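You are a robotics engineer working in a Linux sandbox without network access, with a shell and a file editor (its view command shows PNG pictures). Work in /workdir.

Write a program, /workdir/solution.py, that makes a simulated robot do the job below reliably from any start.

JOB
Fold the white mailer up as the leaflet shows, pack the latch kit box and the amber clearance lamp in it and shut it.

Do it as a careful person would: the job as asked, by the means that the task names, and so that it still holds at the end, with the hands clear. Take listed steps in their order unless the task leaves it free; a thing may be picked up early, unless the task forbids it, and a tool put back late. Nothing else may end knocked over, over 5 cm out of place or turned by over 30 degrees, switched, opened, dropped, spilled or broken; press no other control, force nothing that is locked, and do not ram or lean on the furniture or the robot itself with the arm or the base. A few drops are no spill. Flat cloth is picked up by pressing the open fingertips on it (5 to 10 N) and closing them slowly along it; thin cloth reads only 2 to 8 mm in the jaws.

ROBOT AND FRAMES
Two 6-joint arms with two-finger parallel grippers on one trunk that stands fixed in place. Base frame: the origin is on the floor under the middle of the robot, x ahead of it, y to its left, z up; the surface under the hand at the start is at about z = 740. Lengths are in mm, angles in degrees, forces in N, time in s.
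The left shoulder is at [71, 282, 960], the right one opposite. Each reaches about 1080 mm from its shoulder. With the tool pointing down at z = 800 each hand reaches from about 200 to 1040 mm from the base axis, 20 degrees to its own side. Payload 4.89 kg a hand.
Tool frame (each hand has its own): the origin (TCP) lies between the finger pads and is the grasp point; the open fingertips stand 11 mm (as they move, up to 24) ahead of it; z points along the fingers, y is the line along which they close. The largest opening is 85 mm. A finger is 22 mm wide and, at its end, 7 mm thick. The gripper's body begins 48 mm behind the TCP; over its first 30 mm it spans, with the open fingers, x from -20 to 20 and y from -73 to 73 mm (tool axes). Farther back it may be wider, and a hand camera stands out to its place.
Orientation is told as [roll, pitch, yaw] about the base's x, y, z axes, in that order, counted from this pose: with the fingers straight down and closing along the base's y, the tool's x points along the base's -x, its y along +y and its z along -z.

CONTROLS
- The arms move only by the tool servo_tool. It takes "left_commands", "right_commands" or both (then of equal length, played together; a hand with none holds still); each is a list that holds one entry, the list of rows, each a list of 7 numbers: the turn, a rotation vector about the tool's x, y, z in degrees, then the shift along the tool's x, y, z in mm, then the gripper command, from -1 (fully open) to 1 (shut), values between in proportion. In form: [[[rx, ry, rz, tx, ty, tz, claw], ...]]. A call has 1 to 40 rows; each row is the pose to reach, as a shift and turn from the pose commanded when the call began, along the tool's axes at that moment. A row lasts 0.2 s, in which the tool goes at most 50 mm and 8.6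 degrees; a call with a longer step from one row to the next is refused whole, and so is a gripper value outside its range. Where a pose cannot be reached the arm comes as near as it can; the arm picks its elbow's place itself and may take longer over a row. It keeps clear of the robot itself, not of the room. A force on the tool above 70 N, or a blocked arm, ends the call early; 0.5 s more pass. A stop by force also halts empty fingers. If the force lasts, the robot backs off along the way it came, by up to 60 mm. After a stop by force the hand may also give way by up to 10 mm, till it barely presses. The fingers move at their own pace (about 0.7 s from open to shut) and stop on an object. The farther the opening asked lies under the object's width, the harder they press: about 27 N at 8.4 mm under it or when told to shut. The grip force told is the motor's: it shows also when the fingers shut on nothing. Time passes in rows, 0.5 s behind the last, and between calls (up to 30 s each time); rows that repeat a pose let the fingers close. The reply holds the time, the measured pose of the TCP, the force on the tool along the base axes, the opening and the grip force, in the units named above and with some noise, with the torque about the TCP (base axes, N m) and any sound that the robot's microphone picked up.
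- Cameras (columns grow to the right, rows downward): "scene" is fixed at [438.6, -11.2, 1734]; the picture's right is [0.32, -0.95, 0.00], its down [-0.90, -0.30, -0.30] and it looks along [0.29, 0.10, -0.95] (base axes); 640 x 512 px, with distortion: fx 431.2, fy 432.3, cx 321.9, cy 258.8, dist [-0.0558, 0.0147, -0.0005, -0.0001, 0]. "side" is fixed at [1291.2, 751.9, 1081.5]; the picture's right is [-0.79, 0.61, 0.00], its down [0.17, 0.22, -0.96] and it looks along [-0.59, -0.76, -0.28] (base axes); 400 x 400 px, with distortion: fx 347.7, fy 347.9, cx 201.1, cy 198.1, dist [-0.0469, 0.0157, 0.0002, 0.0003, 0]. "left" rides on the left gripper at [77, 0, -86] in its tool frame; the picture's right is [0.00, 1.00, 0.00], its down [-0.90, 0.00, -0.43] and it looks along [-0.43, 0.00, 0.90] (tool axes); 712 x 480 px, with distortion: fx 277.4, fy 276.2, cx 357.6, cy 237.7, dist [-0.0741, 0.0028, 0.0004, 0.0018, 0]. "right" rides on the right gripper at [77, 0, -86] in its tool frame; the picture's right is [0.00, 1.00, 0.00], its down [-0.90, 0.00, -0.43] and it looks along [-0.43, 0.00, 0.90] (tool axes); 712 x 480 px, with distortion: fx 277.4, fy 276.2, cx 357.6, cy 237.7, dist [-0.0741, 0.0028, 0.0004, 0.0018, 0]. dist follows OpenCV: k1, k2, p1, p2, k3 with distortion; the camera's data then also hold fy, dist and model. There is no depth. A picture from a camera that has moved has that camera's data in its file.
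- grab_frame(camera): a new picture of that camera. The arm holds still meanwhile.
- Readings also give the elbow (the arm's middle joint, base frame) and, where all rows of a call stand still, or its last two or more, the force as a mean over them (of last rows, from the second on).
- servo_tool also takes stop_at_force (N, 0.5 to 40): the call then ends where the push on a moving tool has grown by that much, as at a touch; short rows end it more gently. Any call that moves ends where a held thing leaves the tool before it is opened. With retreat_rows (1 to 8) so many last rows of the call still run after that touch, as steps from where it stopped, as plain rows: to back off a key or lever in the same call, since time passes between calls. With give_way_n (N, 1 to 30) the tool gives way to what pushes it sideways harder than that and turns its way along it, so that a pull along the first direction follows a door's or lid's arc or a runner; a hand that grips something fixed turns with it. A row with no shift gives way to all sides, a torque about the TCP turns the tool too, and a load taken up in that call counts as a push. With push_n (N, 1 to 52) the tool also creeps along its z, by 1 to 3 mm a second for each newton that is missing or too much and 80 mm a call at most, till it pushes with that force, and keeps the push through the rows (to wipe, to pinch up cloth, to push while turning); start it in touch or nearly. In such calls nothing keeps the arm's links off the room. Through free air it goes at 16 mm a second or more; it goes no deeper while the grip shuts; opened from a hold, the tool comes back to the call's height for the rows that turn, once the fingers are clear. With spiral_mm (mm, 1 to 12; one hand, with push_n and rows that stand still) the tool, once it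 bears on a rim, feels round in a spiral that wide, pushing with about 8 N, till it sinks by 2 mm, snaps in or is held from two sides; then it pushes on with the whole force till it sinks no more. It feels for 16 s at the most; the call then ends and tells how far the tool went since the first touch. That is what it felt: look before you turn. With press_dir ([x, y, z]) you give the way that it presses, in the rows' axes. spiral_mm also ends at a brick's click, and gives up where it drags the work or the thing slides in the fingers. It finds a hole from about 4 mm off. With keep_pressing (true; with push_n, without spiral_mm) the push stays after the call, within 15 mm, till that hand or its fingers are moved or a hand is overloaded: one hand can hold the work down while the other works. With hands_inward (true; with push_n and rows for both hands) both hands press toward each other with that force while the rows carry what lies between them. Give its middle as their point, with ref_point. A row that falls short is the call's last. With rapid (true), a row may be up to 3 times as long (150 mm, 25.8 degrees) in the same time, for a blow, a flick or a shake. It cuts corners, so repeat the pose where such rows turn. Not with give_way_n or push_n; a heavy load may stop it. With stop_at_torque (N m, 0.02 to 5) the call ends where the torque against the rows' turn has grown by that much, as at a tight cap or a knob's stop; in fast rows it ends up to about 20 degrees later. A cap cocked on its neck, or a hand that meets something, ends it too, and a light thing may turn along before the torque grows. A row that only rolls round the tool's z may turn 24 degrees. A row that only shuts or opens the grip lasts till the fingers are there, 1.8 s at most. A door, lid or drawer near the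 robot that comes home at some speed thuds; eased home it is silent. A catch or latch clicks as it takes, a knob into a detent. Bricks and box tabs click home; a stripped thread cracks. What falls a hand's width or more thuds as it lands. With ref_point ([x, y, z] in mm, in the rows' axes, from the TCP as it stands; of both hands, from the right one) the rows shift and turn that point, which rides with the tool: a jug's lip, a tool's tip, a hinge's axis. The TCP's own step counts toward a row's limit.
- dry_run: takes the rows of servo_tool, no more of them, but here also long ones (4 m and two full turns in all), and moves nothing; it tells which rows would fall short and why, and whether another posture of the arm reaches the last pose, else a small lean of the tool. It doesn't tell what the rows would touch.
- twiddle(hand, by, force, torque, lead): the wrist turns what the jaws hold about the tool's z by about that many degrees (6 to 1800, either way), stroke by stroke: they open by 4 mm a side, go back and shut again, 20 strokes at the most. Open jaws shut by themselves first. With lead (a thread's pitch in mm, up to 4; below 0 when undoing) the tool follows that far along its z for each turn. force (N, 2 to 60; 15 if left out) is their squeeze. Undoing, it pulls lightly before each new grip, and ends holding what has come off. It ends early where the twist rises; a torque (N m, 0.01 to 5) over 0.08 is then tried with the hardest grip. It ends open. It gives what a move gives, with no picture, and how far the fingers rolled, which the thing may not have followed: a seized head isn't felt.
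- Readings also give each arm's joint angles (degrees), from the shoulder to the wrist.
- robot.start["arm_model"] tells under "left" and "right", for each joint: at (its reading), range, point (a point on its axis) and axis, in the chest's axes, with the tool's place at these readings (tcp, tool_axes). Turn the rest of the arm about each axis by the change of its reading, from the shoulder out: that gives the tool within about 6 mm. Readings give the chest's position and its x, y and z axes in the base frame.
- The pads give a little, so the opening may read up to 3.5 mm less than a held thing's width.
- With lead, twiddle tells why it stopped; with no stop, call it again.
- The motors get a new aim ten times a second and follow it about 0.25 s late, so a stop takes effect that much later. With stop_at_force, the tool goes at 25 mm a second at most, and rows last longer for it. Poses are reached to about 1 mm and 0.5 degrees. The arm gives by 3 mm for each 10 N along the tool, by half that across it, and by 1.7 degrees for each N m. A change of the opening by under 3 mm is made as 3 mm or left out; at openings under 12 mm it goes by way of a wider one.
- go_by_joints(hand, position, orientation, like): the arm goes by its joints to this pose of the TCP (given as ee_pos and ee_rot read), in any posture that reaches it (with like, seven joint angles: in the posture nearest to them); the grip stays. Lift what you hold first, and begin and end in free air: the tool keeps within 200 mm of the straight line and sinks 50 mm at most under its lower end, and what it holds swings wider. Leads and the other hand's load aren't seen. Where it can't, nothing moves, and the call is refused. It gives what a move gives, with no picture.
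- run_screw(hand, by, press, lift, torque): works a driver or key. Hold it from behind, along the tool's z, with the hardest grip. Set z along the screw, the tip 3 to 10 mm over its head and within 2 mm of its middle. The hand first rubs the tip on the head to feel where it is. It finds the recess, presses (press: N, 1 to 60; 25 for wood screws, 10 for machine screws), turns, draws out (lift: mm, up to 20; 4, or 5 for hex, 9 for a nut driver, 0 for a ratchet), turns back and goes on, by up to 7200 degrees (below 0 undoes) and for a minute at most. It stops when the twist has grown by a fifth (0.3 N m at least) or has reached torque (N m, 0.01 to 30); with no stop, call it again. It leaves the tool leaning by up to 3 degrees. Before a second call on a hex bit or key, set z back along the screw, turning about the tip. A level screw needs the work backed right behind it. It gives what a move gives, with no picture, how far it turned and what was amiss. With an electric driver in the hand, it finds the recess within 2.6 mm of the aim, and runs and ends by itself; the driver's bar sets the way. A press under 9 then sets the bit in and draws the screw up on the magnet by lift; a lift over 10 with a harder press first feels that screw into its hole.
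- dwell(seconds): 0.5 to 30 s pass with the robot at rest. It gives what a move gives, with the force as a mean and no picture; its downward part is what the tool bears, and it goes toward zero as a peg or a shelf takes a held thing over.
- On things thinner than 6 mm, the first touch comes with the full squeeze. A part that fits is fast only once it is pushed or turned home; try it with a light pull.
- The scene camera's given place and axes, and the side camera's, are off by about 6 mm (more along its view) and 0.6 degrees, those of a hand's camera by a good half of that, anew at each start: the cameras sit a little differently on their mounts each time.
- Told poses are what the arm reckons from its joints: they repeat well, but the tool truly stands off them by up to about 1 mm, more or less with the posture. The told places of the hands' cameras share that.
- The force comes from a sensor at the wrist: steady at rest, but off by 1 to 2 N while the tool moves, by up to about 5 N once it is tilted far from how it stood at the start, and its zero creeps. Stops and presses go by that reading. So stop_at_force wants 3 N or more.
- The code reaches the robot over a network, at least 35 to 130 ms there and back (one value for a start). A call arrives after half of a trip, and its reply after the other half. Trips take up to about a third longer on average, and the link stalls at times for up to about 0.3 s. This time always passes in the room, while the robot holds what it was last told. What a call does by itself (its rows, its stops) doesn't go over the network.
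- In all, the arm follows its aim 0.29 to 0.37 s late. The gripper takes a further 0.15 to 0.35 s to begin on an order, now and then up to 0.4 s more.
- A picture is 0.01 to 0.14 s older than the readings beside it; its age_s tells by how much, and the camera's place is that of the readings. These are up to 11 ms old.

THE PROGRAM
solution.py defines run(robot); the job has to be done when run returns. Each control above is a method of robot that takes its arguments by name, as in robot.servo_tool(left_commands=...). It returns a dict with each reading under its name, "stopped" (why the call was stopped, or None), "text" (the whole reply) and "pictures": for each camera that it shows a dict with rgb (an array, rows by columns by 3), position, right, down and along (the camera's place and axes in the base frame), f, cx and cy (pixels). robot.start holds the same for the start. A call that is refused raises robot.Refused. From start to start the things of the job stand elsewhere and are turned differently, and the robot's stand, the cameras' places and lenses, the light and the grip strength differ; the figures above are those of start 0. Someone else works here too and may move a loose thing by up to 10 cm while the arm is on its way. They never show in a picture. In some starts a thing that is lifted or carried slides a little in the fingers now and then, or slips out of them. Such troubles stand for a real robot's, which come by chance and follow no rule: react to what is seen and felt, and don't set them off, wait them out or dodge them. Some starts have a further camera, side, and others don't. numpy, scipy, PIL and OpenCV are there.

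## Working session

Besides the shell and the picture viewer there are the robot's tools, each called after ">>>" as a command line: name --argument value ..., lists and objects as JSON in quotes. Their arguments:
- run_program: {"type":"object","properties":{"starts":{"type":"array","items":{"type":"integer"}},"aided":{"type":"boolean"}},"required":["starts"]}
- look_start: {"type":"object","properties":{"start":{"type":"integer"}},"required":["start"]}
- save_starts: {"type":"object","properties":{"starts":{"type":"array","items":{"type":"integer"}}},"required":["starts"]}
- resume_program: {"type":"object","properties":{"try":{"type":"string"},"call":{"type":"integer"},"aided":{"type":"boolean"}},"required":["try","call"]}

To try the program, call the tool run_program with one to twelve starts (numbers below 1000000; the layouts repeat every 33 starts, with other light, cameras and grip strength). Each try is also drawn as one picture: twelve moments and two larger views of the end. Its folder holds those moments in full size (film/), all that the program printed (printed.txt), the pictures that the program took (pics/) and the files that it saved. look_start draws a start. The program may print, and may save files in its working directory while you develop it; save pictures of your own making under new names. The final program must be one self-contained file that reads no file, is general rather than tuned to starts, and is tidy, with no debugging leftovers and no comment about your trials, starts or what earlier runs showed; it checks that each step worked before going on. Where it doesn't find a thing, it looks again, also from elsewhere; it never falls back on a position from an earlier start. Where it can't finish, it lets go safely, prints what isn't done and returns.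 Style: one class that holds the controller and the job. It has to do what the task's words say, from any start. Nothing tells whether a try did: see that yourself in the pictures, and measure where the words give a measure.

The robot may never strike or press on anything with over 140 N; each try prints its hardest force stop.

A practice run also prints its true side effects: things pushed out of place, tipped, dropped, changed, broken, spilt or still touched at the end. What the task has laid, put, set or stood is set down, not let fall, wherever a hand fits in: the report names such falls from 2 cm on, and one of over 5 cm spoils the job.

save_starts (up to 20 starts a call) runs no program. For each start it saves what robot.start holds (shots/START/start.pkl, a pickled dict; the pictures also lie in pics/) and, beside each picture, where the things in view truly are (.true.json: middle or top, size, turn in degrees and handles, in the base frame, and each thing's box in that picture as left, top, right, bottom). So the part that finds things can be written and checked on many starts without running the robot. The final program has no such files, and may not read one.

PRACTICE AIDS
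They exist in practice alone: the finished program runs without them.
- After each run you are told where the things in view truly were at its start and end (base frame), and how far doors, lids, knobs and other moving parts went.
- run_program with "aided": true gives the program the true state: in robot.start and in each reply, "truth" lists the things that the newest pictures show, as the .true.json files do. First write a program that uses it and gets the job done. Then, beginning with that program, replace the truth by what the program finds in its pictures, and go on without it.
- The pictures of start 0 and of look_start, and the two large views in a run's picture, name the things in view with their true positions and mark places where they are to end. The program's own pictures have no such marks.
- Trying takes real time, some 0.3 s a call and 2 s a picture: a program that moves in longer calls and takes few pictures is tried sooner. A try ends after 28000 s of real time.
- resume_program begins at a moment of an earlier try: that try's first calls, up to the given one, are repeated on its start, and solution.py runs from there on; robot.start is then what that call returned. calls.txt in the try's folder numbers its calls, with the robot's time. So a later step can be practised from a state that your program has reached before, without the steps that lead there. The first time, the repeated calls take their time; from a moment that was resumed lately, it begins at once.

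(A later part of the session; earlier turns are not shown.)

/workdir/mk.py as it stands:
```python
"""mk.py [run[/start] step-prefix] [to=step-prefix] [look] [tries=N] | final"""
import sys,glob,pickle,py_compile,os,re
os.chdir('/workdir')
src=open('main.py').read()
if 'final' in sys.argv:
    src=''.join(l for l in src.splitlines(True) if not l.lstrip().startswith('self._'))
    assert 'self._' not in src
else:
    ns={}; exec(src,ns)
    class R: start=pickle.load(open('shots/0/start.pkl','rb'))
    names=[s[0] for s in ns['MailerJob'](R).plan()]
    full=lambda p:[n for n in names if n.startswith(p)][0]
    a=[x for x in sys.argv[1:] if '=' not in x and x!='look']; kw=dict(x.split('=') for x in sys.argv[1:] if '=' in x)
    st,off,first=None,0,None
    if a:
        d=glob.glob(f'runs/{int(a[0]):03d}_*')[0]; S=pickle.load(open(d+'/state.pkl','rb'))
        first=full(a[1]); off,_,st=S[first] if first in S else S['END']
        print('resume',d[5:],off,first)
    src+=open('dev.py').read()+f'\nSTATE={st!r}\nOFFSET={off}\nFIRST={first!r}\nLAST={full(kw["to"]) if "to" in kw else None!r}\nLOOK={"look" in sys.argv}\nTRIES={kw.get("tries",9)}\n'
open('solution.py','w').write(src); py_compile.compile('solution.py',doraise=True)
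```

```bash
cd /workdir && ls && wc -l main.py dev.py mk.py fake.py model.py lib.py geo.py kin.py && cat main.py | head -520
```

```text
__pycache__
base.py
box.txt
chk.py
core.py
dev.py
exp.py
fake.py
geo.py
job.py
kin.py
lib.py
main.py
mk.py
mk.sh
model.py
mont.py
old
ov.py
paths.py
pics
reach.py
runs
shots
solution.py
start0
t1.py
v
 1026 main.py
  126 dev.py
   20 mk.py
   52 fake.py
   83 model.py
   27 lib.py
   30 geo.py
   42 kin.py
 1406 total
"""Folds the white mailer up, packs the latch kit box and the amber clearance lamp in it and shuts it.

Places are given in the mailer's frame: the origin is on the bench under the middle of its floor, x runs to its right,
y towards its lid, z up. A pose is (middle of the fingertips, tool axes, opening). Poses are written for the right
hand (side 1) and mirrored for the left (side -1). Folded card springs back, so every crease is overbent and held.
"""
import re

import cv2
import numpy as np
from scipy.spatial.transform import Rotation

X, Y, Z = np.eye(3)
HAND = {-1: 'left', 1: 'right'}
END = {-1: 'front', 1: 'back'}
HALF_CARD = 1.4
PAD = np.array([(x, y, z) for x in (-11, 11) for y, z in ((-6.5, 0), (6.5, 0), (-12.5, -6.5), (12.5, -6.5))])

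# Each thing: the side that takes it, its width, the size and the heights of its coloured part, its x in the mailer.
KIT, LAMP = 'latch kit box', 'amber clearance lamp'
THINGS = {KIT: dict(side=-1, width=48, size=(85, 48), heights=(0, 18), slot=-18, gate=(-225, -20), aside=(-290, 130)),
          LAMP: dict(side=1, width=36, size=(82, 29), heights=(8, 17), slot=24, gate=(130, -150), aside=(170, -205))}


def vec(*parts):
    return np.array(parts, float)


def unit(v):
    return v / np.linalg.norm(v, axis=-1, keepdims=True)


def sin(degrees):
    return np.sin(np.radians(degrees))


def cos(degrees):
    return np.cos(np.radians(degrees))


def rot(axis, degrees):
    return Rotation.from_rotvec(axis * degrees, degrees=True).as_matrix()


def span(first, last, step):
    return np.linspace(first, last, int(np.ceil(abs(last - first) / step)) + 1)


def lean(tilt, heading=0.):
    """The direction `tilt` off upright, towards `heading` (0 right, 90 back)."""
    return vec(sin(tilt) * cos(heading), sin(tilt) * sin(heading), cos(tilt))


def aim(wrist, camera):
    """Tool axes with the wrist lying towards `wrist` and the hand's camera towards `camera`."""
    z = -unit(wrist)
    x = unit(camera - z * (camera @ z))
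    return np.column_stack([x, np.cross(z, x), z])


def mirror(side, tip=None, axes=None, gap=None):
    """A pose of the right hand, carried over to the given side; what is left out stays as it is."""
    flip = np.diag([side, 1., 1.])
    return None if tip is None else flip @ tip, None if axes is None else flip @ axes @ np.diag([1., side, 1.]), gap


def ahead(gap):
    """How far the fingertips stand ahead of the TCP at this opening."""
    return np.sqrt(57.5 ** 2 - (gap / 2 - 5.5) ** 2) - 33.2


def sag(axes, gap=0.):
    """How far the lowest corner of the pads lies under the middle of the fingertips."""
    return -np.min((PAD + np.sign(PAD) * (0, gap / 2, 0)) @ axes[2])


def hinged(pivot, out, angle, radius):
    """The point at `radius` on a panel that lay flat towards `out` and is raised by `angle`, and its outer normal."""
    return pivot + radius * (cos(angle) * out + sin(angle) * Z), sin(angle) * out - cos(angle) * Z


def against(point, normal, axes):
    """The pose in which the shut fingers touch the face of a panel whose middle plane holds `point`."""
    return point + normal * (HALF_CARD + np.max(-PAD @ axes.T @ normal)), axes


def draw_panels():
    """The blank's panels, parents first: parent, a point of the crease, the crease's axis, outline."""
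    def whole(half):
        return half + [(-x, y) for x, y in half[::-1]]

    def tall(half):
        return half + [(x, -y) for x, y in half[::-1]]

    panels = {
        'floor': (None, 0 * X, X, whole([(93.4, -54), (93.4, 54)])),
        'front wall': ('floor', -54 * Y, -X, whole([(4, -107.8), (8, -110.7), (10.5, -117.5), (90, -117.5), (90, -54)])),
        'back wall': ('floor', 54 * Y, X, whole([(90, 54), (90, 117)])),
        'lid': ('back wall', 117 * Y, X, whole([(82, 117), (82, 221.5)])),
        'tuck flap': ('lid', 221.5 * Y, X, whole([(78, 221.5), (78, 258), (75, 269), (67, 277), (56, 280)]))}
    ear = [(90, 58), (140.5, 58), (140.5, 100), (117, 114), (90, 115)]
    for side, hand in HAND.items():
        for name, parent, outline in (
                ('front ear', 'front wall', [(x, -y) for x, y in ear]),
                ('back ear', 'back wall', ear),
                ('outer wall', 'floor', tall([(93.4, 56), (156.3, 56)])),
                ('wall top', f'{hand} outer wall', tall([(156.3, 52), (163.2, 52)])),
                ('inner wall', f'{hand} wall top',
                 tall([(163.2, 52), (225, 48.5), (225, 39), (228.5, 39), (228.5, 18), (225, 18)])),
                ('wing', 'lid', [(82, 120), (100, 124), (118, 137), (138, 164), (138, 197), (82, 216)])):
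            panels[f'{hand} {name}'] = parent, side * outline[0][0] * X, -side * Y, [(side * x, y) for x, y in outline]
    return panels


PANELS = draw_panels()
NAMES = list(PANELS)
READY = vec(190, -60, 150), aim(lean(15), -Y), 0.
UPRIGHT = rot(X, 5) @ aim(Z, -Y)
PACKING = aim(lean(20, -90), -Y)

# Ways to keep the mailer still: the spot that is pressed, tool axes, opening, force, and the way in to the spot.
HOLDS = {'back wall': (vec(40, 88, 2.8), aim(lean(35), Z), 0, 25, vec(0, 0, 60)),
         'floor': (vec(45, -16, 2.8), aim(lean(45), Z), 0, 35, vec(0, -30, 45)),
         'side flap': (vec(185, 0, 2.8), aim(lean(28), Z), 66, 30, vec(0, -25, 45)),
         'astride': (vec(90, -18, 2.8), UPRIGHT, 70, 30, vec(0, 0, 90)),
         'ridge': (vec(97, -14, 61), aim(lean(25), X), 50, 25, vec(30, -10, 35))}


class MailerJob:
    def __init__(self, robot):
        self.robot, self.last = robot, robot.start
        self.origin, self.yaw = vec(700, 0, 740), -90.
        self.wanted = {side: self.measured(side) for side in HAND}
        self.sent = dict(self.wanted)
        self.gap = {side: min(85., self.opening(side)) for side in HAND}
        self.folds = dict.fromkeys(PANELS, 0.)
        self.mounts = {camera: np.zeros(6) for camera in ('left', 'right', 'scene')}
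        self.holding = self.carrying = self.goal = None
        self.clicks = 0
        self.chart_blank()

    # ---------------------------------------------------------------- moving and feeling

    @property
    def axes(self):
        return rot(Z, self.yaw)

    def local(self, point):
        return (point - self.origin) @ self.axes

    def measured(self, side):
        """The TCP and the tool axes in the base frame."""
        turn = Rotation.from_euler('xyz', self.last[HAND[side] + '_ee_rot'], degrees=True).as_matrix()
        return vec(*self.last[HAND[side] + '_ee_pos']), turn @ np.diag([-1., 1., -1.])

    def opening(self, side):
        return self.last[HAND[side] + '_finger_gap']

    def force(self, side):
        return vec(*self.last[HAND[side] + '_force']) @ self.axes

    def pose(self, side, measured=False):
        tcp, axes = self.measured(side) if measured else self.wanted[side]
        return self.local(tcp + axes[:, 2] * ahead(self.gap[side])), self.axes.T @ axes, self.gap[side]

    def to_base(self, tip, axes, gap):
        axes = self.axes @ axes
        return self.origin + self.axes @ tip - axes[:, 2] * ahead(gap), axes, gap

    def row(self, side, tcp, axes, gap):
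        start, start_axes = self.sent[side]
        turn = Rotation.from_matrix(start_axes.T @ axes).as_rotvec(degrees=True)
        return [*turn.tolist(), *((tcp - start) @ start_axes).tolist(), float(np.clip(1 - gap / 42.5, -1, 1))]

    def divide(self, paths, step):
        """Cuts equally long lists of poses, one for each side, into rows that the arms can follow."""
        now = {side: self.pose(side) for side in paths}
        rows = []
        for targets in zip(*paths.values()):
            legs, count = {}, 1
            for side, target in zip(paths, targets):
                old = now[side]
                new = now[side] = [a if b is None else b for a, b in zip(old, (*target, None, None))]
                swing = Rotation.from_matrix(old[1].T @ new[1]).as_rotvec(degrees=True)
                way, angle = np.linalg.norm(new[0] - old[0]), np.linalg.norm(swing)
                count = max(count, way / step, (way + angle / 2) / 42, angle / 7)
                legs[side] = old, new[0] - old[0], swing, new[2] - old[2]
            count = int(np.ceil(count - 1e-6))
            rows += [{side: self.to_base(tip + k * shift, axes @ rot(swing, k), gap + k * change)
                      for side, ((tip, axes, gap), shift, swing, change) in legs.items()}
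                     for k in np.arange(1, count + 1) / count]
        return rows

    def play(self, paths, step=40., hold=0, **options):
        """Runs the hands through their poses. A stop takes the push off an idle hand, which is then put on again."""
        rows = self.divide(paths, step)
        rows += rows[-1:] * hold
        while rows:
            idle = {side: (*self.wanted[side], self.gap[side]) for side in HAND
                    if self.wanted[side] is not self.sent[side]}
            part = [{**idle, **row} for row in rows[:40]]
            self.last = self.robot.servo_tool(**options, **{
                HAND[side] + '_commands': [[self.row(side, *row[side]) for row in part]] for side in part[0]})
            self.clicks += len(re.findall('click', ' '.join(re.findall('heard:.*', self.last['text']))))
            stop = self.last['stopped']
            self._reply()
            if not stop:
                for side, (tcp, axes, self.gap[side]) in part[-1].items():
                    self.wanted[side] = self.sent[side] = tcp, axes
                if 'reach' in self.last['text']:
                    raise RuntimeError('a pose is out of reach')
                rows = rows[40:]
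                continue
            self.sent = {side: self.measured(side) for side in HAND}
            number = re.search(r'row (\d+)', stop)
            part = part[:int(number[1])] if number else part
            for side in paths:
                self.wanted[side], self.gap[side] = self.sent[side], part[-1][side][2]
            if 'as was asked' in stop:
                return
            if self.carrying or 'left the tool' not in stop:
                raise RuntimeError(stop)
            off = [sum(np.linalg.norm(row[side][0] - self.sent[side][0])
                       + 200 * np.linalg.norm(row[side][1] - self.sent[side][1]) for side in paths) for row in part]
            nearest = len(off) - 1 - int(np.argmin(off[::-1]))
            rows = rows[nearest:nearest + 1] * 3 + rows[nearest + 1:]

    def move(self, side, *poses, **options):
        self.play({side: poses}, **options)

    def work(self, side, *poses, **options):
        """Like move, for poses that are written for the right hand."""
        self.move(side, *[mirror(side, *pose) for pose in poses], **options)

    def both(self, *poses, **options):
        self.play({side: [mirror(side, *pose) for pose in poses] for side in HAND}, **options)

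    def shift(self, side, by, **options):
        self.move(side, (self.pose(side)[0] + by,), **options)

    def grip(self, side, gap):
        self.move(side, (None, None, gap), hold=4)

    def feel_to(self, side, tip, newtons=8., slack=4.):
        """Goes slowly to `tip` and stops at a touch, which may come at most `slack` early."""
        self.move(side, (tip,), step=5, stop_at_force=newtons)
        if np.linalg.norm(self.pose(side)[0] - tip) > slack:
            raise RuntimeError(f'something is in the way of the {HAND[side]} hand')

    def press(self, side, newtons, way=-Z, first=3., feel=2., limit=18.):
        """Leans on what lies just ahead with about this force, and tells whether the force was reached."""
        self.shift(side, 0 * way, hold=2)
        zero, push, depth, gone = self.force(side), 0., first, 0.
        while push < 0.85 * newtons and gone < limit:
            self.shift(side, way * depth, step=1.5, hold=2)
            push, gone = (zero - self.force(side)) @ way, gone + depth
            depth = feel if push < 3 else np.clip((newtons - push) / 4.5, 0.7, 5.)
        return push > 0.7 * newtons

    def reaches(self, side, *poses):
        reply = self.robot.dry_run(**{HAND[side] + '_commands': [[self.row(side, *self.to_base(*p)) for p in poses]]})
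        return 'fall short' not in reply['text']

    def withdraw(self, side, *way):
        """Takes a hand along `way` and back to its waiting pose, from where its camera sees the mailer."""
        self.work(side, *way, READY[:1], READY, hold=2)
        self.wanted[side] = self.sent[side] = self.measured(side)

    def stand_clear(self):
        """Takes both hands out of the scene camera's view of the bench."""
        spots = {-1: vec(450, 480, 1000), 1: vec(400, -380, 1000)}
        self.play({side: [(self.local(spot), aim(Z, -X @ self.axes), 0)] for side, spot in spots.items()}, hold=2)

    def hold(self, side, how):
        """Has one hand keep the mailer still and the other wait, and finds the mailer again."""
        if self.holding == (side, how):
            return
        self.release()
        spot, axes, gap, newtons, way_in = HOLDS[how]
        tip = spot + Z * sag(axes, gap)
        self.work(side, (None, axes, gap), (tip + way_in,), (tip + Z * min(way_in[2], 30),))
        self.holding = side, how
        self.work(side, (tip + Z,), step=8)
        if not self.press(side, newtons):
            raise RuntimeError(f'the {HAND[side]} hand finds nothing to hold down')
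        self._log('held')
        self.locate()

    def release(self):
        if self.holding:
            (side, _), self.holding = self.holding, None
            x, y, z = self.pose(side)[0]
            self.withdraw(side, (vec(x * side, y, max(z + 30, 95)),))

    def recover(self):
        """Sets down what is carried and draws both hands back from whatever they were doing."""
        if self.carrying:
            side, self.carrying = THINGS[self.carrying]['side'], None
            if self.opening(side) > self.gap[side] + 3:
                self.move(side, (self.pose(side)[0] * (1, 1, 0) + 3 * Z,), step=5, stop_at_force=5)
        busy = [side for side in HAND if not self.holding or side != self.holding[0]]
        for side in busy:
            self.grip(side, min(85, self.opening(side) + 12))
            tip, axes, _ = self.pose(side)
            tip = tip - 40 * axes[:, 2]
            self.withdraw(side, (tip * (side, 1, 1),), (vec(tip[0] * side, tip[1], max(tip[2], 120)),))
        self.release()

    # ---------------------------------------------------------------- seeing

    def chart_blank(self):
        """Draws the flat blank's map of panel numbers, and sets points along the outlines of the panels."""
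        self.chart = np.full((1000, 1000), -1., 'f4')
        marks = []
        for number, (*_, outline) in enumerate(PANELS.values()):
            corners = vec(*outline)
            cv2.fillPoly(self.chart, [np.int32(corners * 2 + (500, 300))], number)
            sense = np.sign(cv2.contourArea(corners.astype('f4'), True))
            for a, b in zip(corners, np.roll(corners, -1, 0)):
                length, (dx, dy) = np.linalg.norm(b - a), unit(b - a) * sense
                for k in span(0, 1, 4 / length)[1:-1]:
                    marks.append((number, *(a + k * (b - a)), 0, dy, -dx, 0))
        marks = vec(*marks)
        self.mark_panel, self.mark_at, self.mark_out = marks[:, 0].astype(int), marks[:, 1:4], marks[:, 4:]
        self.mark_cut = self.panel_at(self.mark_at + 1.2 * self.mark_out) < 0
        self.swings = np.eye(len(PANELS), dtype=bool)
        for number, (parent, *_) in enumerate(PANELS.values()):
            if parent:
                self.swings[number] |= self.swings[NAMES.index(parent)]

    def panel_at(self, flat):
        column, row = np.clip(flat[:, :2] * 2 + (500, 300), 0, 999).astype(int).T
        return self.chart[row, column]

    @staticmethod
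    def fold_up(folds):
        """Each panel's turn and shift, from the flat blank to the mailer with these crease angles."""
        placed = {None: (np.eye(3), HALF_CARD * Z)}
        for name, (parent, pivot, axis, _) in PANELS.items():
            (turn, shift), own = placed[parent], rot(axis, folds[name])
            placed[name] = turn @ own, shift + turn @ (pivot - own @ pivot)
        return [np.array(part) for part in zip(*[placed[name] for name in PANELS])]

    def look(self, camera):
        """A new picture with its maps: how white each pixel is against the brown bench, how bright, how like a thing."""
        view = dict(self.robot.grab_frame(camera=camera)['pictures'][camera], camera=camera)
        red, _, blue = cv2.split(cv2.GaussianBlur(view['rgb'].astype('f4'), (0, 0), 0.7) + 1)
        tint, lit = blue / red, red > 0.5 * np.percentile(red, 80)
        neutral = np.percentile(tint[lit], 92)
        bench = lit & (tint < 0.8 * neutral) & (tint > 0.45 * neutral)
        brown, level = (np.median(part[bench]) if bench.any() else 1. for part in (tint, red))
        view.update({'white': (blue - brown * red) / level, 'bright': red / level, 'tint': tint / brown,
                     KIT: np.float32((tint > 2.4 * brown) & (blue > 0.25 * level)),
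                     LAMP: np.float32((tint < 0.55 * brown) & (red > 0.5 * level))})
        return view

    def eye(self, view):
        """The camera's place and its axes (as rows) in the mailer's frame, with its mount's error taken out."""
        mount = self.mounts[view['camera']]
        axes = vec(view['right'], view['down'], view['along'])
        return self.local(view['position'] + mount[:3] @ axes), rot(mount[3:], -1) @ axes @ self.axes

    def read(self, view, points, *maps):
        """The maps' values where these points show; not a number outside the picture."""
        eye, axes = self.eye(view)
        x, y, depth = np.moveaxis((points - eye) @ axes.T, -1, 0)
        depth = np.maximum(depth, 1.)
        x, y = x / depth, y / depth
        (k1, k2, p1, p2, k3), r2 = view.get('dist', [0] * 5), x * x + y * y
        radial = 1 + r2 * (k1 + r2 * (k2 + r2 * k3))
        u = view['cx'] + view['f'] * (x * radial + 2 * p1 * x * y + p2 * (r2 + 2 * x * x))
        v = view['cy'] + view.get('fy', view['f']) * (y * radial + 2 * p2 * x * y + p1 * (r2 + 2 * y * y))
        u, v = (np.where(r2 < 3, part, -9).astype('f4') for part in (u, v))
        return [cv2.remap(view[name], u, v, cv2.INTER_LINEAR, borderValue=np.nan) for name in maps]

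    def first_hit(self, eye, points, turns, shifts):
        """The panel that the ray from the eye through each point meets first, or -1."""
        nearest, which = np.full(len(points), np.inf), np.full(len(points), -1)
        for number, (turn, shift) in enumerate(zip(turns, shifts)):
            start, rays = (eye - shift) @ turn, (points - eye) @ turn
            reach = (np.sign(start[2]) * HALF_CARD - start[2]) / (rays[:, 2] + 1e-9)
            hit = (self.panel_at(start + reach[:, None] * rays) == number) & (reach > 0) & (reach < nearest)
            nearest[hit], which[hit] = reach[hit], number
        return which

    def match(self, view, folds, reach, chosen=slice(None)):
        """Seeks the white faces' rims where they should show: against the bench, or along a cut edge of the card.

        Gives for each such point: its panel, place, direction across the rim, millimetres per pixel, the rim's
        offset (not a number where none is within `reach`), and whether bench shows where card should be.
        """
        eye, axes = self.eye(view)
        turns, shifts = self.fold_up(folds)
        panel, cut = self.mark_panel[chosen], self.mark_cut[chosen]
        points = np.einsum('nij,nj->ni', turns[panel], self.mark_at[chosen]) + shifts[panel]
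        out = np.einsum('nij,nj->ni', turns[panel], self.mark_out[chosen])
        face = turns[panel][:, :, 2]
        face = face * np.sign(np.sum(face * (eye - points), 1))[:, None]
        points = points + HALF_CARD * face
        across = unit(np.cross(points - eye, np.cross(face, out)) + 1e-9)
        across *= np.sign(np.sum(across * out, 1))[:, None]
        depth = np.maximum((points - eye) @ axes[2], 1.)
        pixel = depth ** 1.5 / np.linalg.norm(points - eye, axis=1) ** 0.5 / view['f']
        inner, outer, beyond = (self.first_hit(eye, points + across * way[:, None], turns, shifts)
                                for way in (-2.5 * pixel, 2.5 * pixel, 2.5 * pixel + 2.5))
        cut_shows = cut & (-2 * HALF_CARD * np.sum(face * across, 1) > 2 * pixel)
        shows = (inner == panel) & (depth > 40) & ((outer < 0) & (beyond < 0) | cut_shows)
        panel, points, across, pixel = panel[shows], points[shows], across[shows], pixel[shows]
        if not len(panel):
            return panel, points, across, pixel, pixel, pixel > 0
        ways = pixel[:, None] * np.arange(-25, 26)
        white, bright = self.read(view, points[:, None] + across[:, None] * ways[..., None], 'white', 'bright')
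        inside, outside = (white[:, :-4] + white[:, 1:-3]) / 2, (white[:, 3:-1] + white[:, 4:]) / 2
        before, drop, after = ((inside - outside)[:, k:k + 45] for k in range(3))
        rim = (drop >= before) & (drop > after) & (inside[:, 1:-1] > 0.1) & (drop > 0.45 * inside[:, 1:-1])
        rim &= bright[:, 5:-1] > 0.3
        ways = ways[:, 3:-3] + pixel[:, None] * (after - before) / np.maximum(4 * drop - 2 * (before + after), 1e-6)
        ways = np.where(rim & (np.abs(ways) < np.maximum(reach, 1.2 * pixel)[:, None]), ways, np.inf)
        offset = ways[np.arange(len(ways)), np.abs(ways).argmin(1)]
        bare = (np.abs(white[:, 19:23]) < 0.05).all(1) & (bright[:, 21] > 0.5)
        return panel, points, across, pixel, np.where(np.isfinite(offset), offset, np.nan), bare

    def fit(self, views, reaches=(10, 6, 3, 2, 2), calibrate=False):
        """Fits the mailer's place, and on request the cameras' mounts, to the pictures; tells whether it sits well."""
        lying = ~(self.swings @ np.array([angle != 0 for angle in self.folds.values()]))
        mounts = np.r_[[3.5] * 3, [0.4] * 3, [3.5] * 3, [0.4] * 3, [8] * 3, [0.7] * 3] * (1 if calibrate else 1e-4)
        spread = np.r_[30, 30, 10, 1e-4, np.where(lying, 0.3, 4.)[1:], mounts]
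        total, folds = np.zeros(len(spread)), dict(self.folds)
        for reach in reaches:
            normal, pull, hits, misses = np.diag(spread ** -2), -total / spread ** 2, 0, 0
            turns, shifts = self.fold_up(folds)
            for view in views:
                panel, points, across, pixel, offset, bare = self.match(view, folds, reach)
                found = np.isfinite(offset)
                panel, points, across, pixel, offset = (part[found] for part in (panel, points, across, pixel, offset))
                hits, misses = hits + found.sum(), misses + (bare & ~found).sum()
                slopes = np.zeros((len(points), len(spread)))
                slopes[:, :3] = np.c_[across[:, :2], np.radians(np.cross(points, across)[:, 2])]
                for number, (_, pivot, axis, _) in enumerate(PANELS.values()):
                    moment = np.cross(points - turns[number] @ pivot - shifts[number], across) @ turns[number] @ axis
                    slopes[:, 3 + number] = np.radians(moment) * self.swings[panel, number]
                eye, axes = self.eye(view)
                first = 3 + len(PANELS) + 6 * list(self.mounts).index(view['camera'])
                slopes[:, first:first + 6] = -np.c_[across @ axes.T, np.radians(np.cross(points - eye, across) @ axes.T)]
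                weight = 0.3 / (0.5 + (0.5 * pixel) ** 2) / (1 + (offset / np.maximum(reach / 3, pixel / 2)) ** 2)
                normal += slopes.T @ (slopes * weight[:, None])
                pull += slopes.T @ (offset * weight)
            change = np.linalg.solve(normal, pull)
            total += change
            self.origin, self.yaw = self.origin + self.axes[:, :2] @ change[:2], self.yaw + change[2]
            folds = {name: angle + more for (name, angle), more in zip(folds.items(), change[3:])}
            for mount, more in zip(self.mounts.values(), change[-18:].reshape(3, 6)):
                mount += more
        doubt = np.sqrt(np.diag(np.linalg.inv(normal))[:3])
        self._fitted(folds, hits, misses, doubt, total)
        return hits > 40 and misses < 0.25 * hits and (doubt < (1, 1, 0.6)).all()

    def bench_plane(self, centre, half, cell, height=0.):
        """A square of points at one height, as rows along y and columns along x."""
        x, y = np.meshgrid(*[np.arange(-half, half + 1, cell) + middle for middle in centre[:2]])
        return np.dstack([x, y, np.full_like(x, height)])

    def search(self, view, cell=4.):
        """Looks for the mailer's outline all over the bench in front of the robot."""
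        plane = self.bench_plane(self.local(vec(750, 100, 0)), 600, cell)
        white, bright = self.read(view, plane, 'white', 'bright')
        signs = np.float32(white > 0.12) - np.float32((np.abs(white) < 0.06) & (bright > 0.4))
        eye, (turns, shifts) = self.eye(view)[0], self.fold_up(self.folds)
        corners = [np.c_[outline, np.zeros(len(outline))] @ turn.T + shift
                   for (*_, outline), turn, shift in zip(PANELS.values(), turns, shifts)]
        best = -np.inf,
        for yaw in np.arange(-180, 180, 3.):
            shadow = np.zeros((161, 161), 'f4')
            for points in corners:
                points = eye + (points @ rot(Z, yaw).T - eye) * eye[2] / (eye[2] - points[:, 2:])
                cv2.fillPoly(shadow, [np.int32(np.round(points[:, :2] / cell + 80))], 1)
            ring = cv2.dilate(shadow, np.ones((9, 9))) - shadow
            scores = cv2.matchTemplate(signs, shadow / shadow.sum() - ring / ring.sum(), cv2.TM_CCORR)
            _, score, _, (column, row) = cv2.minMaxLoc(scores)
            if score > best[0]:
                best = score, yaw, plane[row + 80, column + 80]
        self._note('search', best)
        if best[0] > 1:
            self.origin, self.yaw = self.origin + self.axes @ best[2], self.yaw + best[1]
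        return best[0] > 1

    def survey(self):
        """Finds the mailer anew, wherever it is, from above with the arms out of the way."""
        self.stand_clear()
        for _ in range(3):
            view = self.look('scene')
            if self.search(view):
                self.fit([view])
                return view
        raise RuntimeError('the mailer is not to be seen')

    def locate(self):
        """Brings the mailer's place up to date, and gives the pictures that were used."""
        before = self.origin, self.yaw
        views = [self.look(camera) for camera in self.mounts]
        if self.fit(views) or self.fit(views, (20, 14, 10, 6, 3, 2)):
            return views
        self.origin, self.yaw = before
        raise RuntimeError('the mailer is not where it was')

    def angle_of(self, name, views, angles):
        """The angle of one crease that agrees best with the pictures, or None if they do not show it."""
        chosen = self.swings[self.mark_panel, NAMES.index(name)]
        scores = []
        for angle in angles:
            matches = [self.match(view, {**self.folds, name: angle}, 2., chosen) for view in views]
            scores.append(sum(np.isfinite(offset).sum() - 0.5 * bare.sum() for *_, offset, bare in matches))
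        scores = np.convolve(np.pad(scores, 1, 'edge'), (0.25, 0.5, 0.25), 'valid')
        self._scanned(name, angles, scores)
        return angles[scores.argmax()] if scores.max() - np.median(scores) >= 6 else None

    def check(self, name, expected, least, most):
        """Tells whether a crease has come to rest between these angles."""
        self.folds[name] = expected
        angle = self.angle_of(name, self.locate(), span(-20, 130, 2.5))
```

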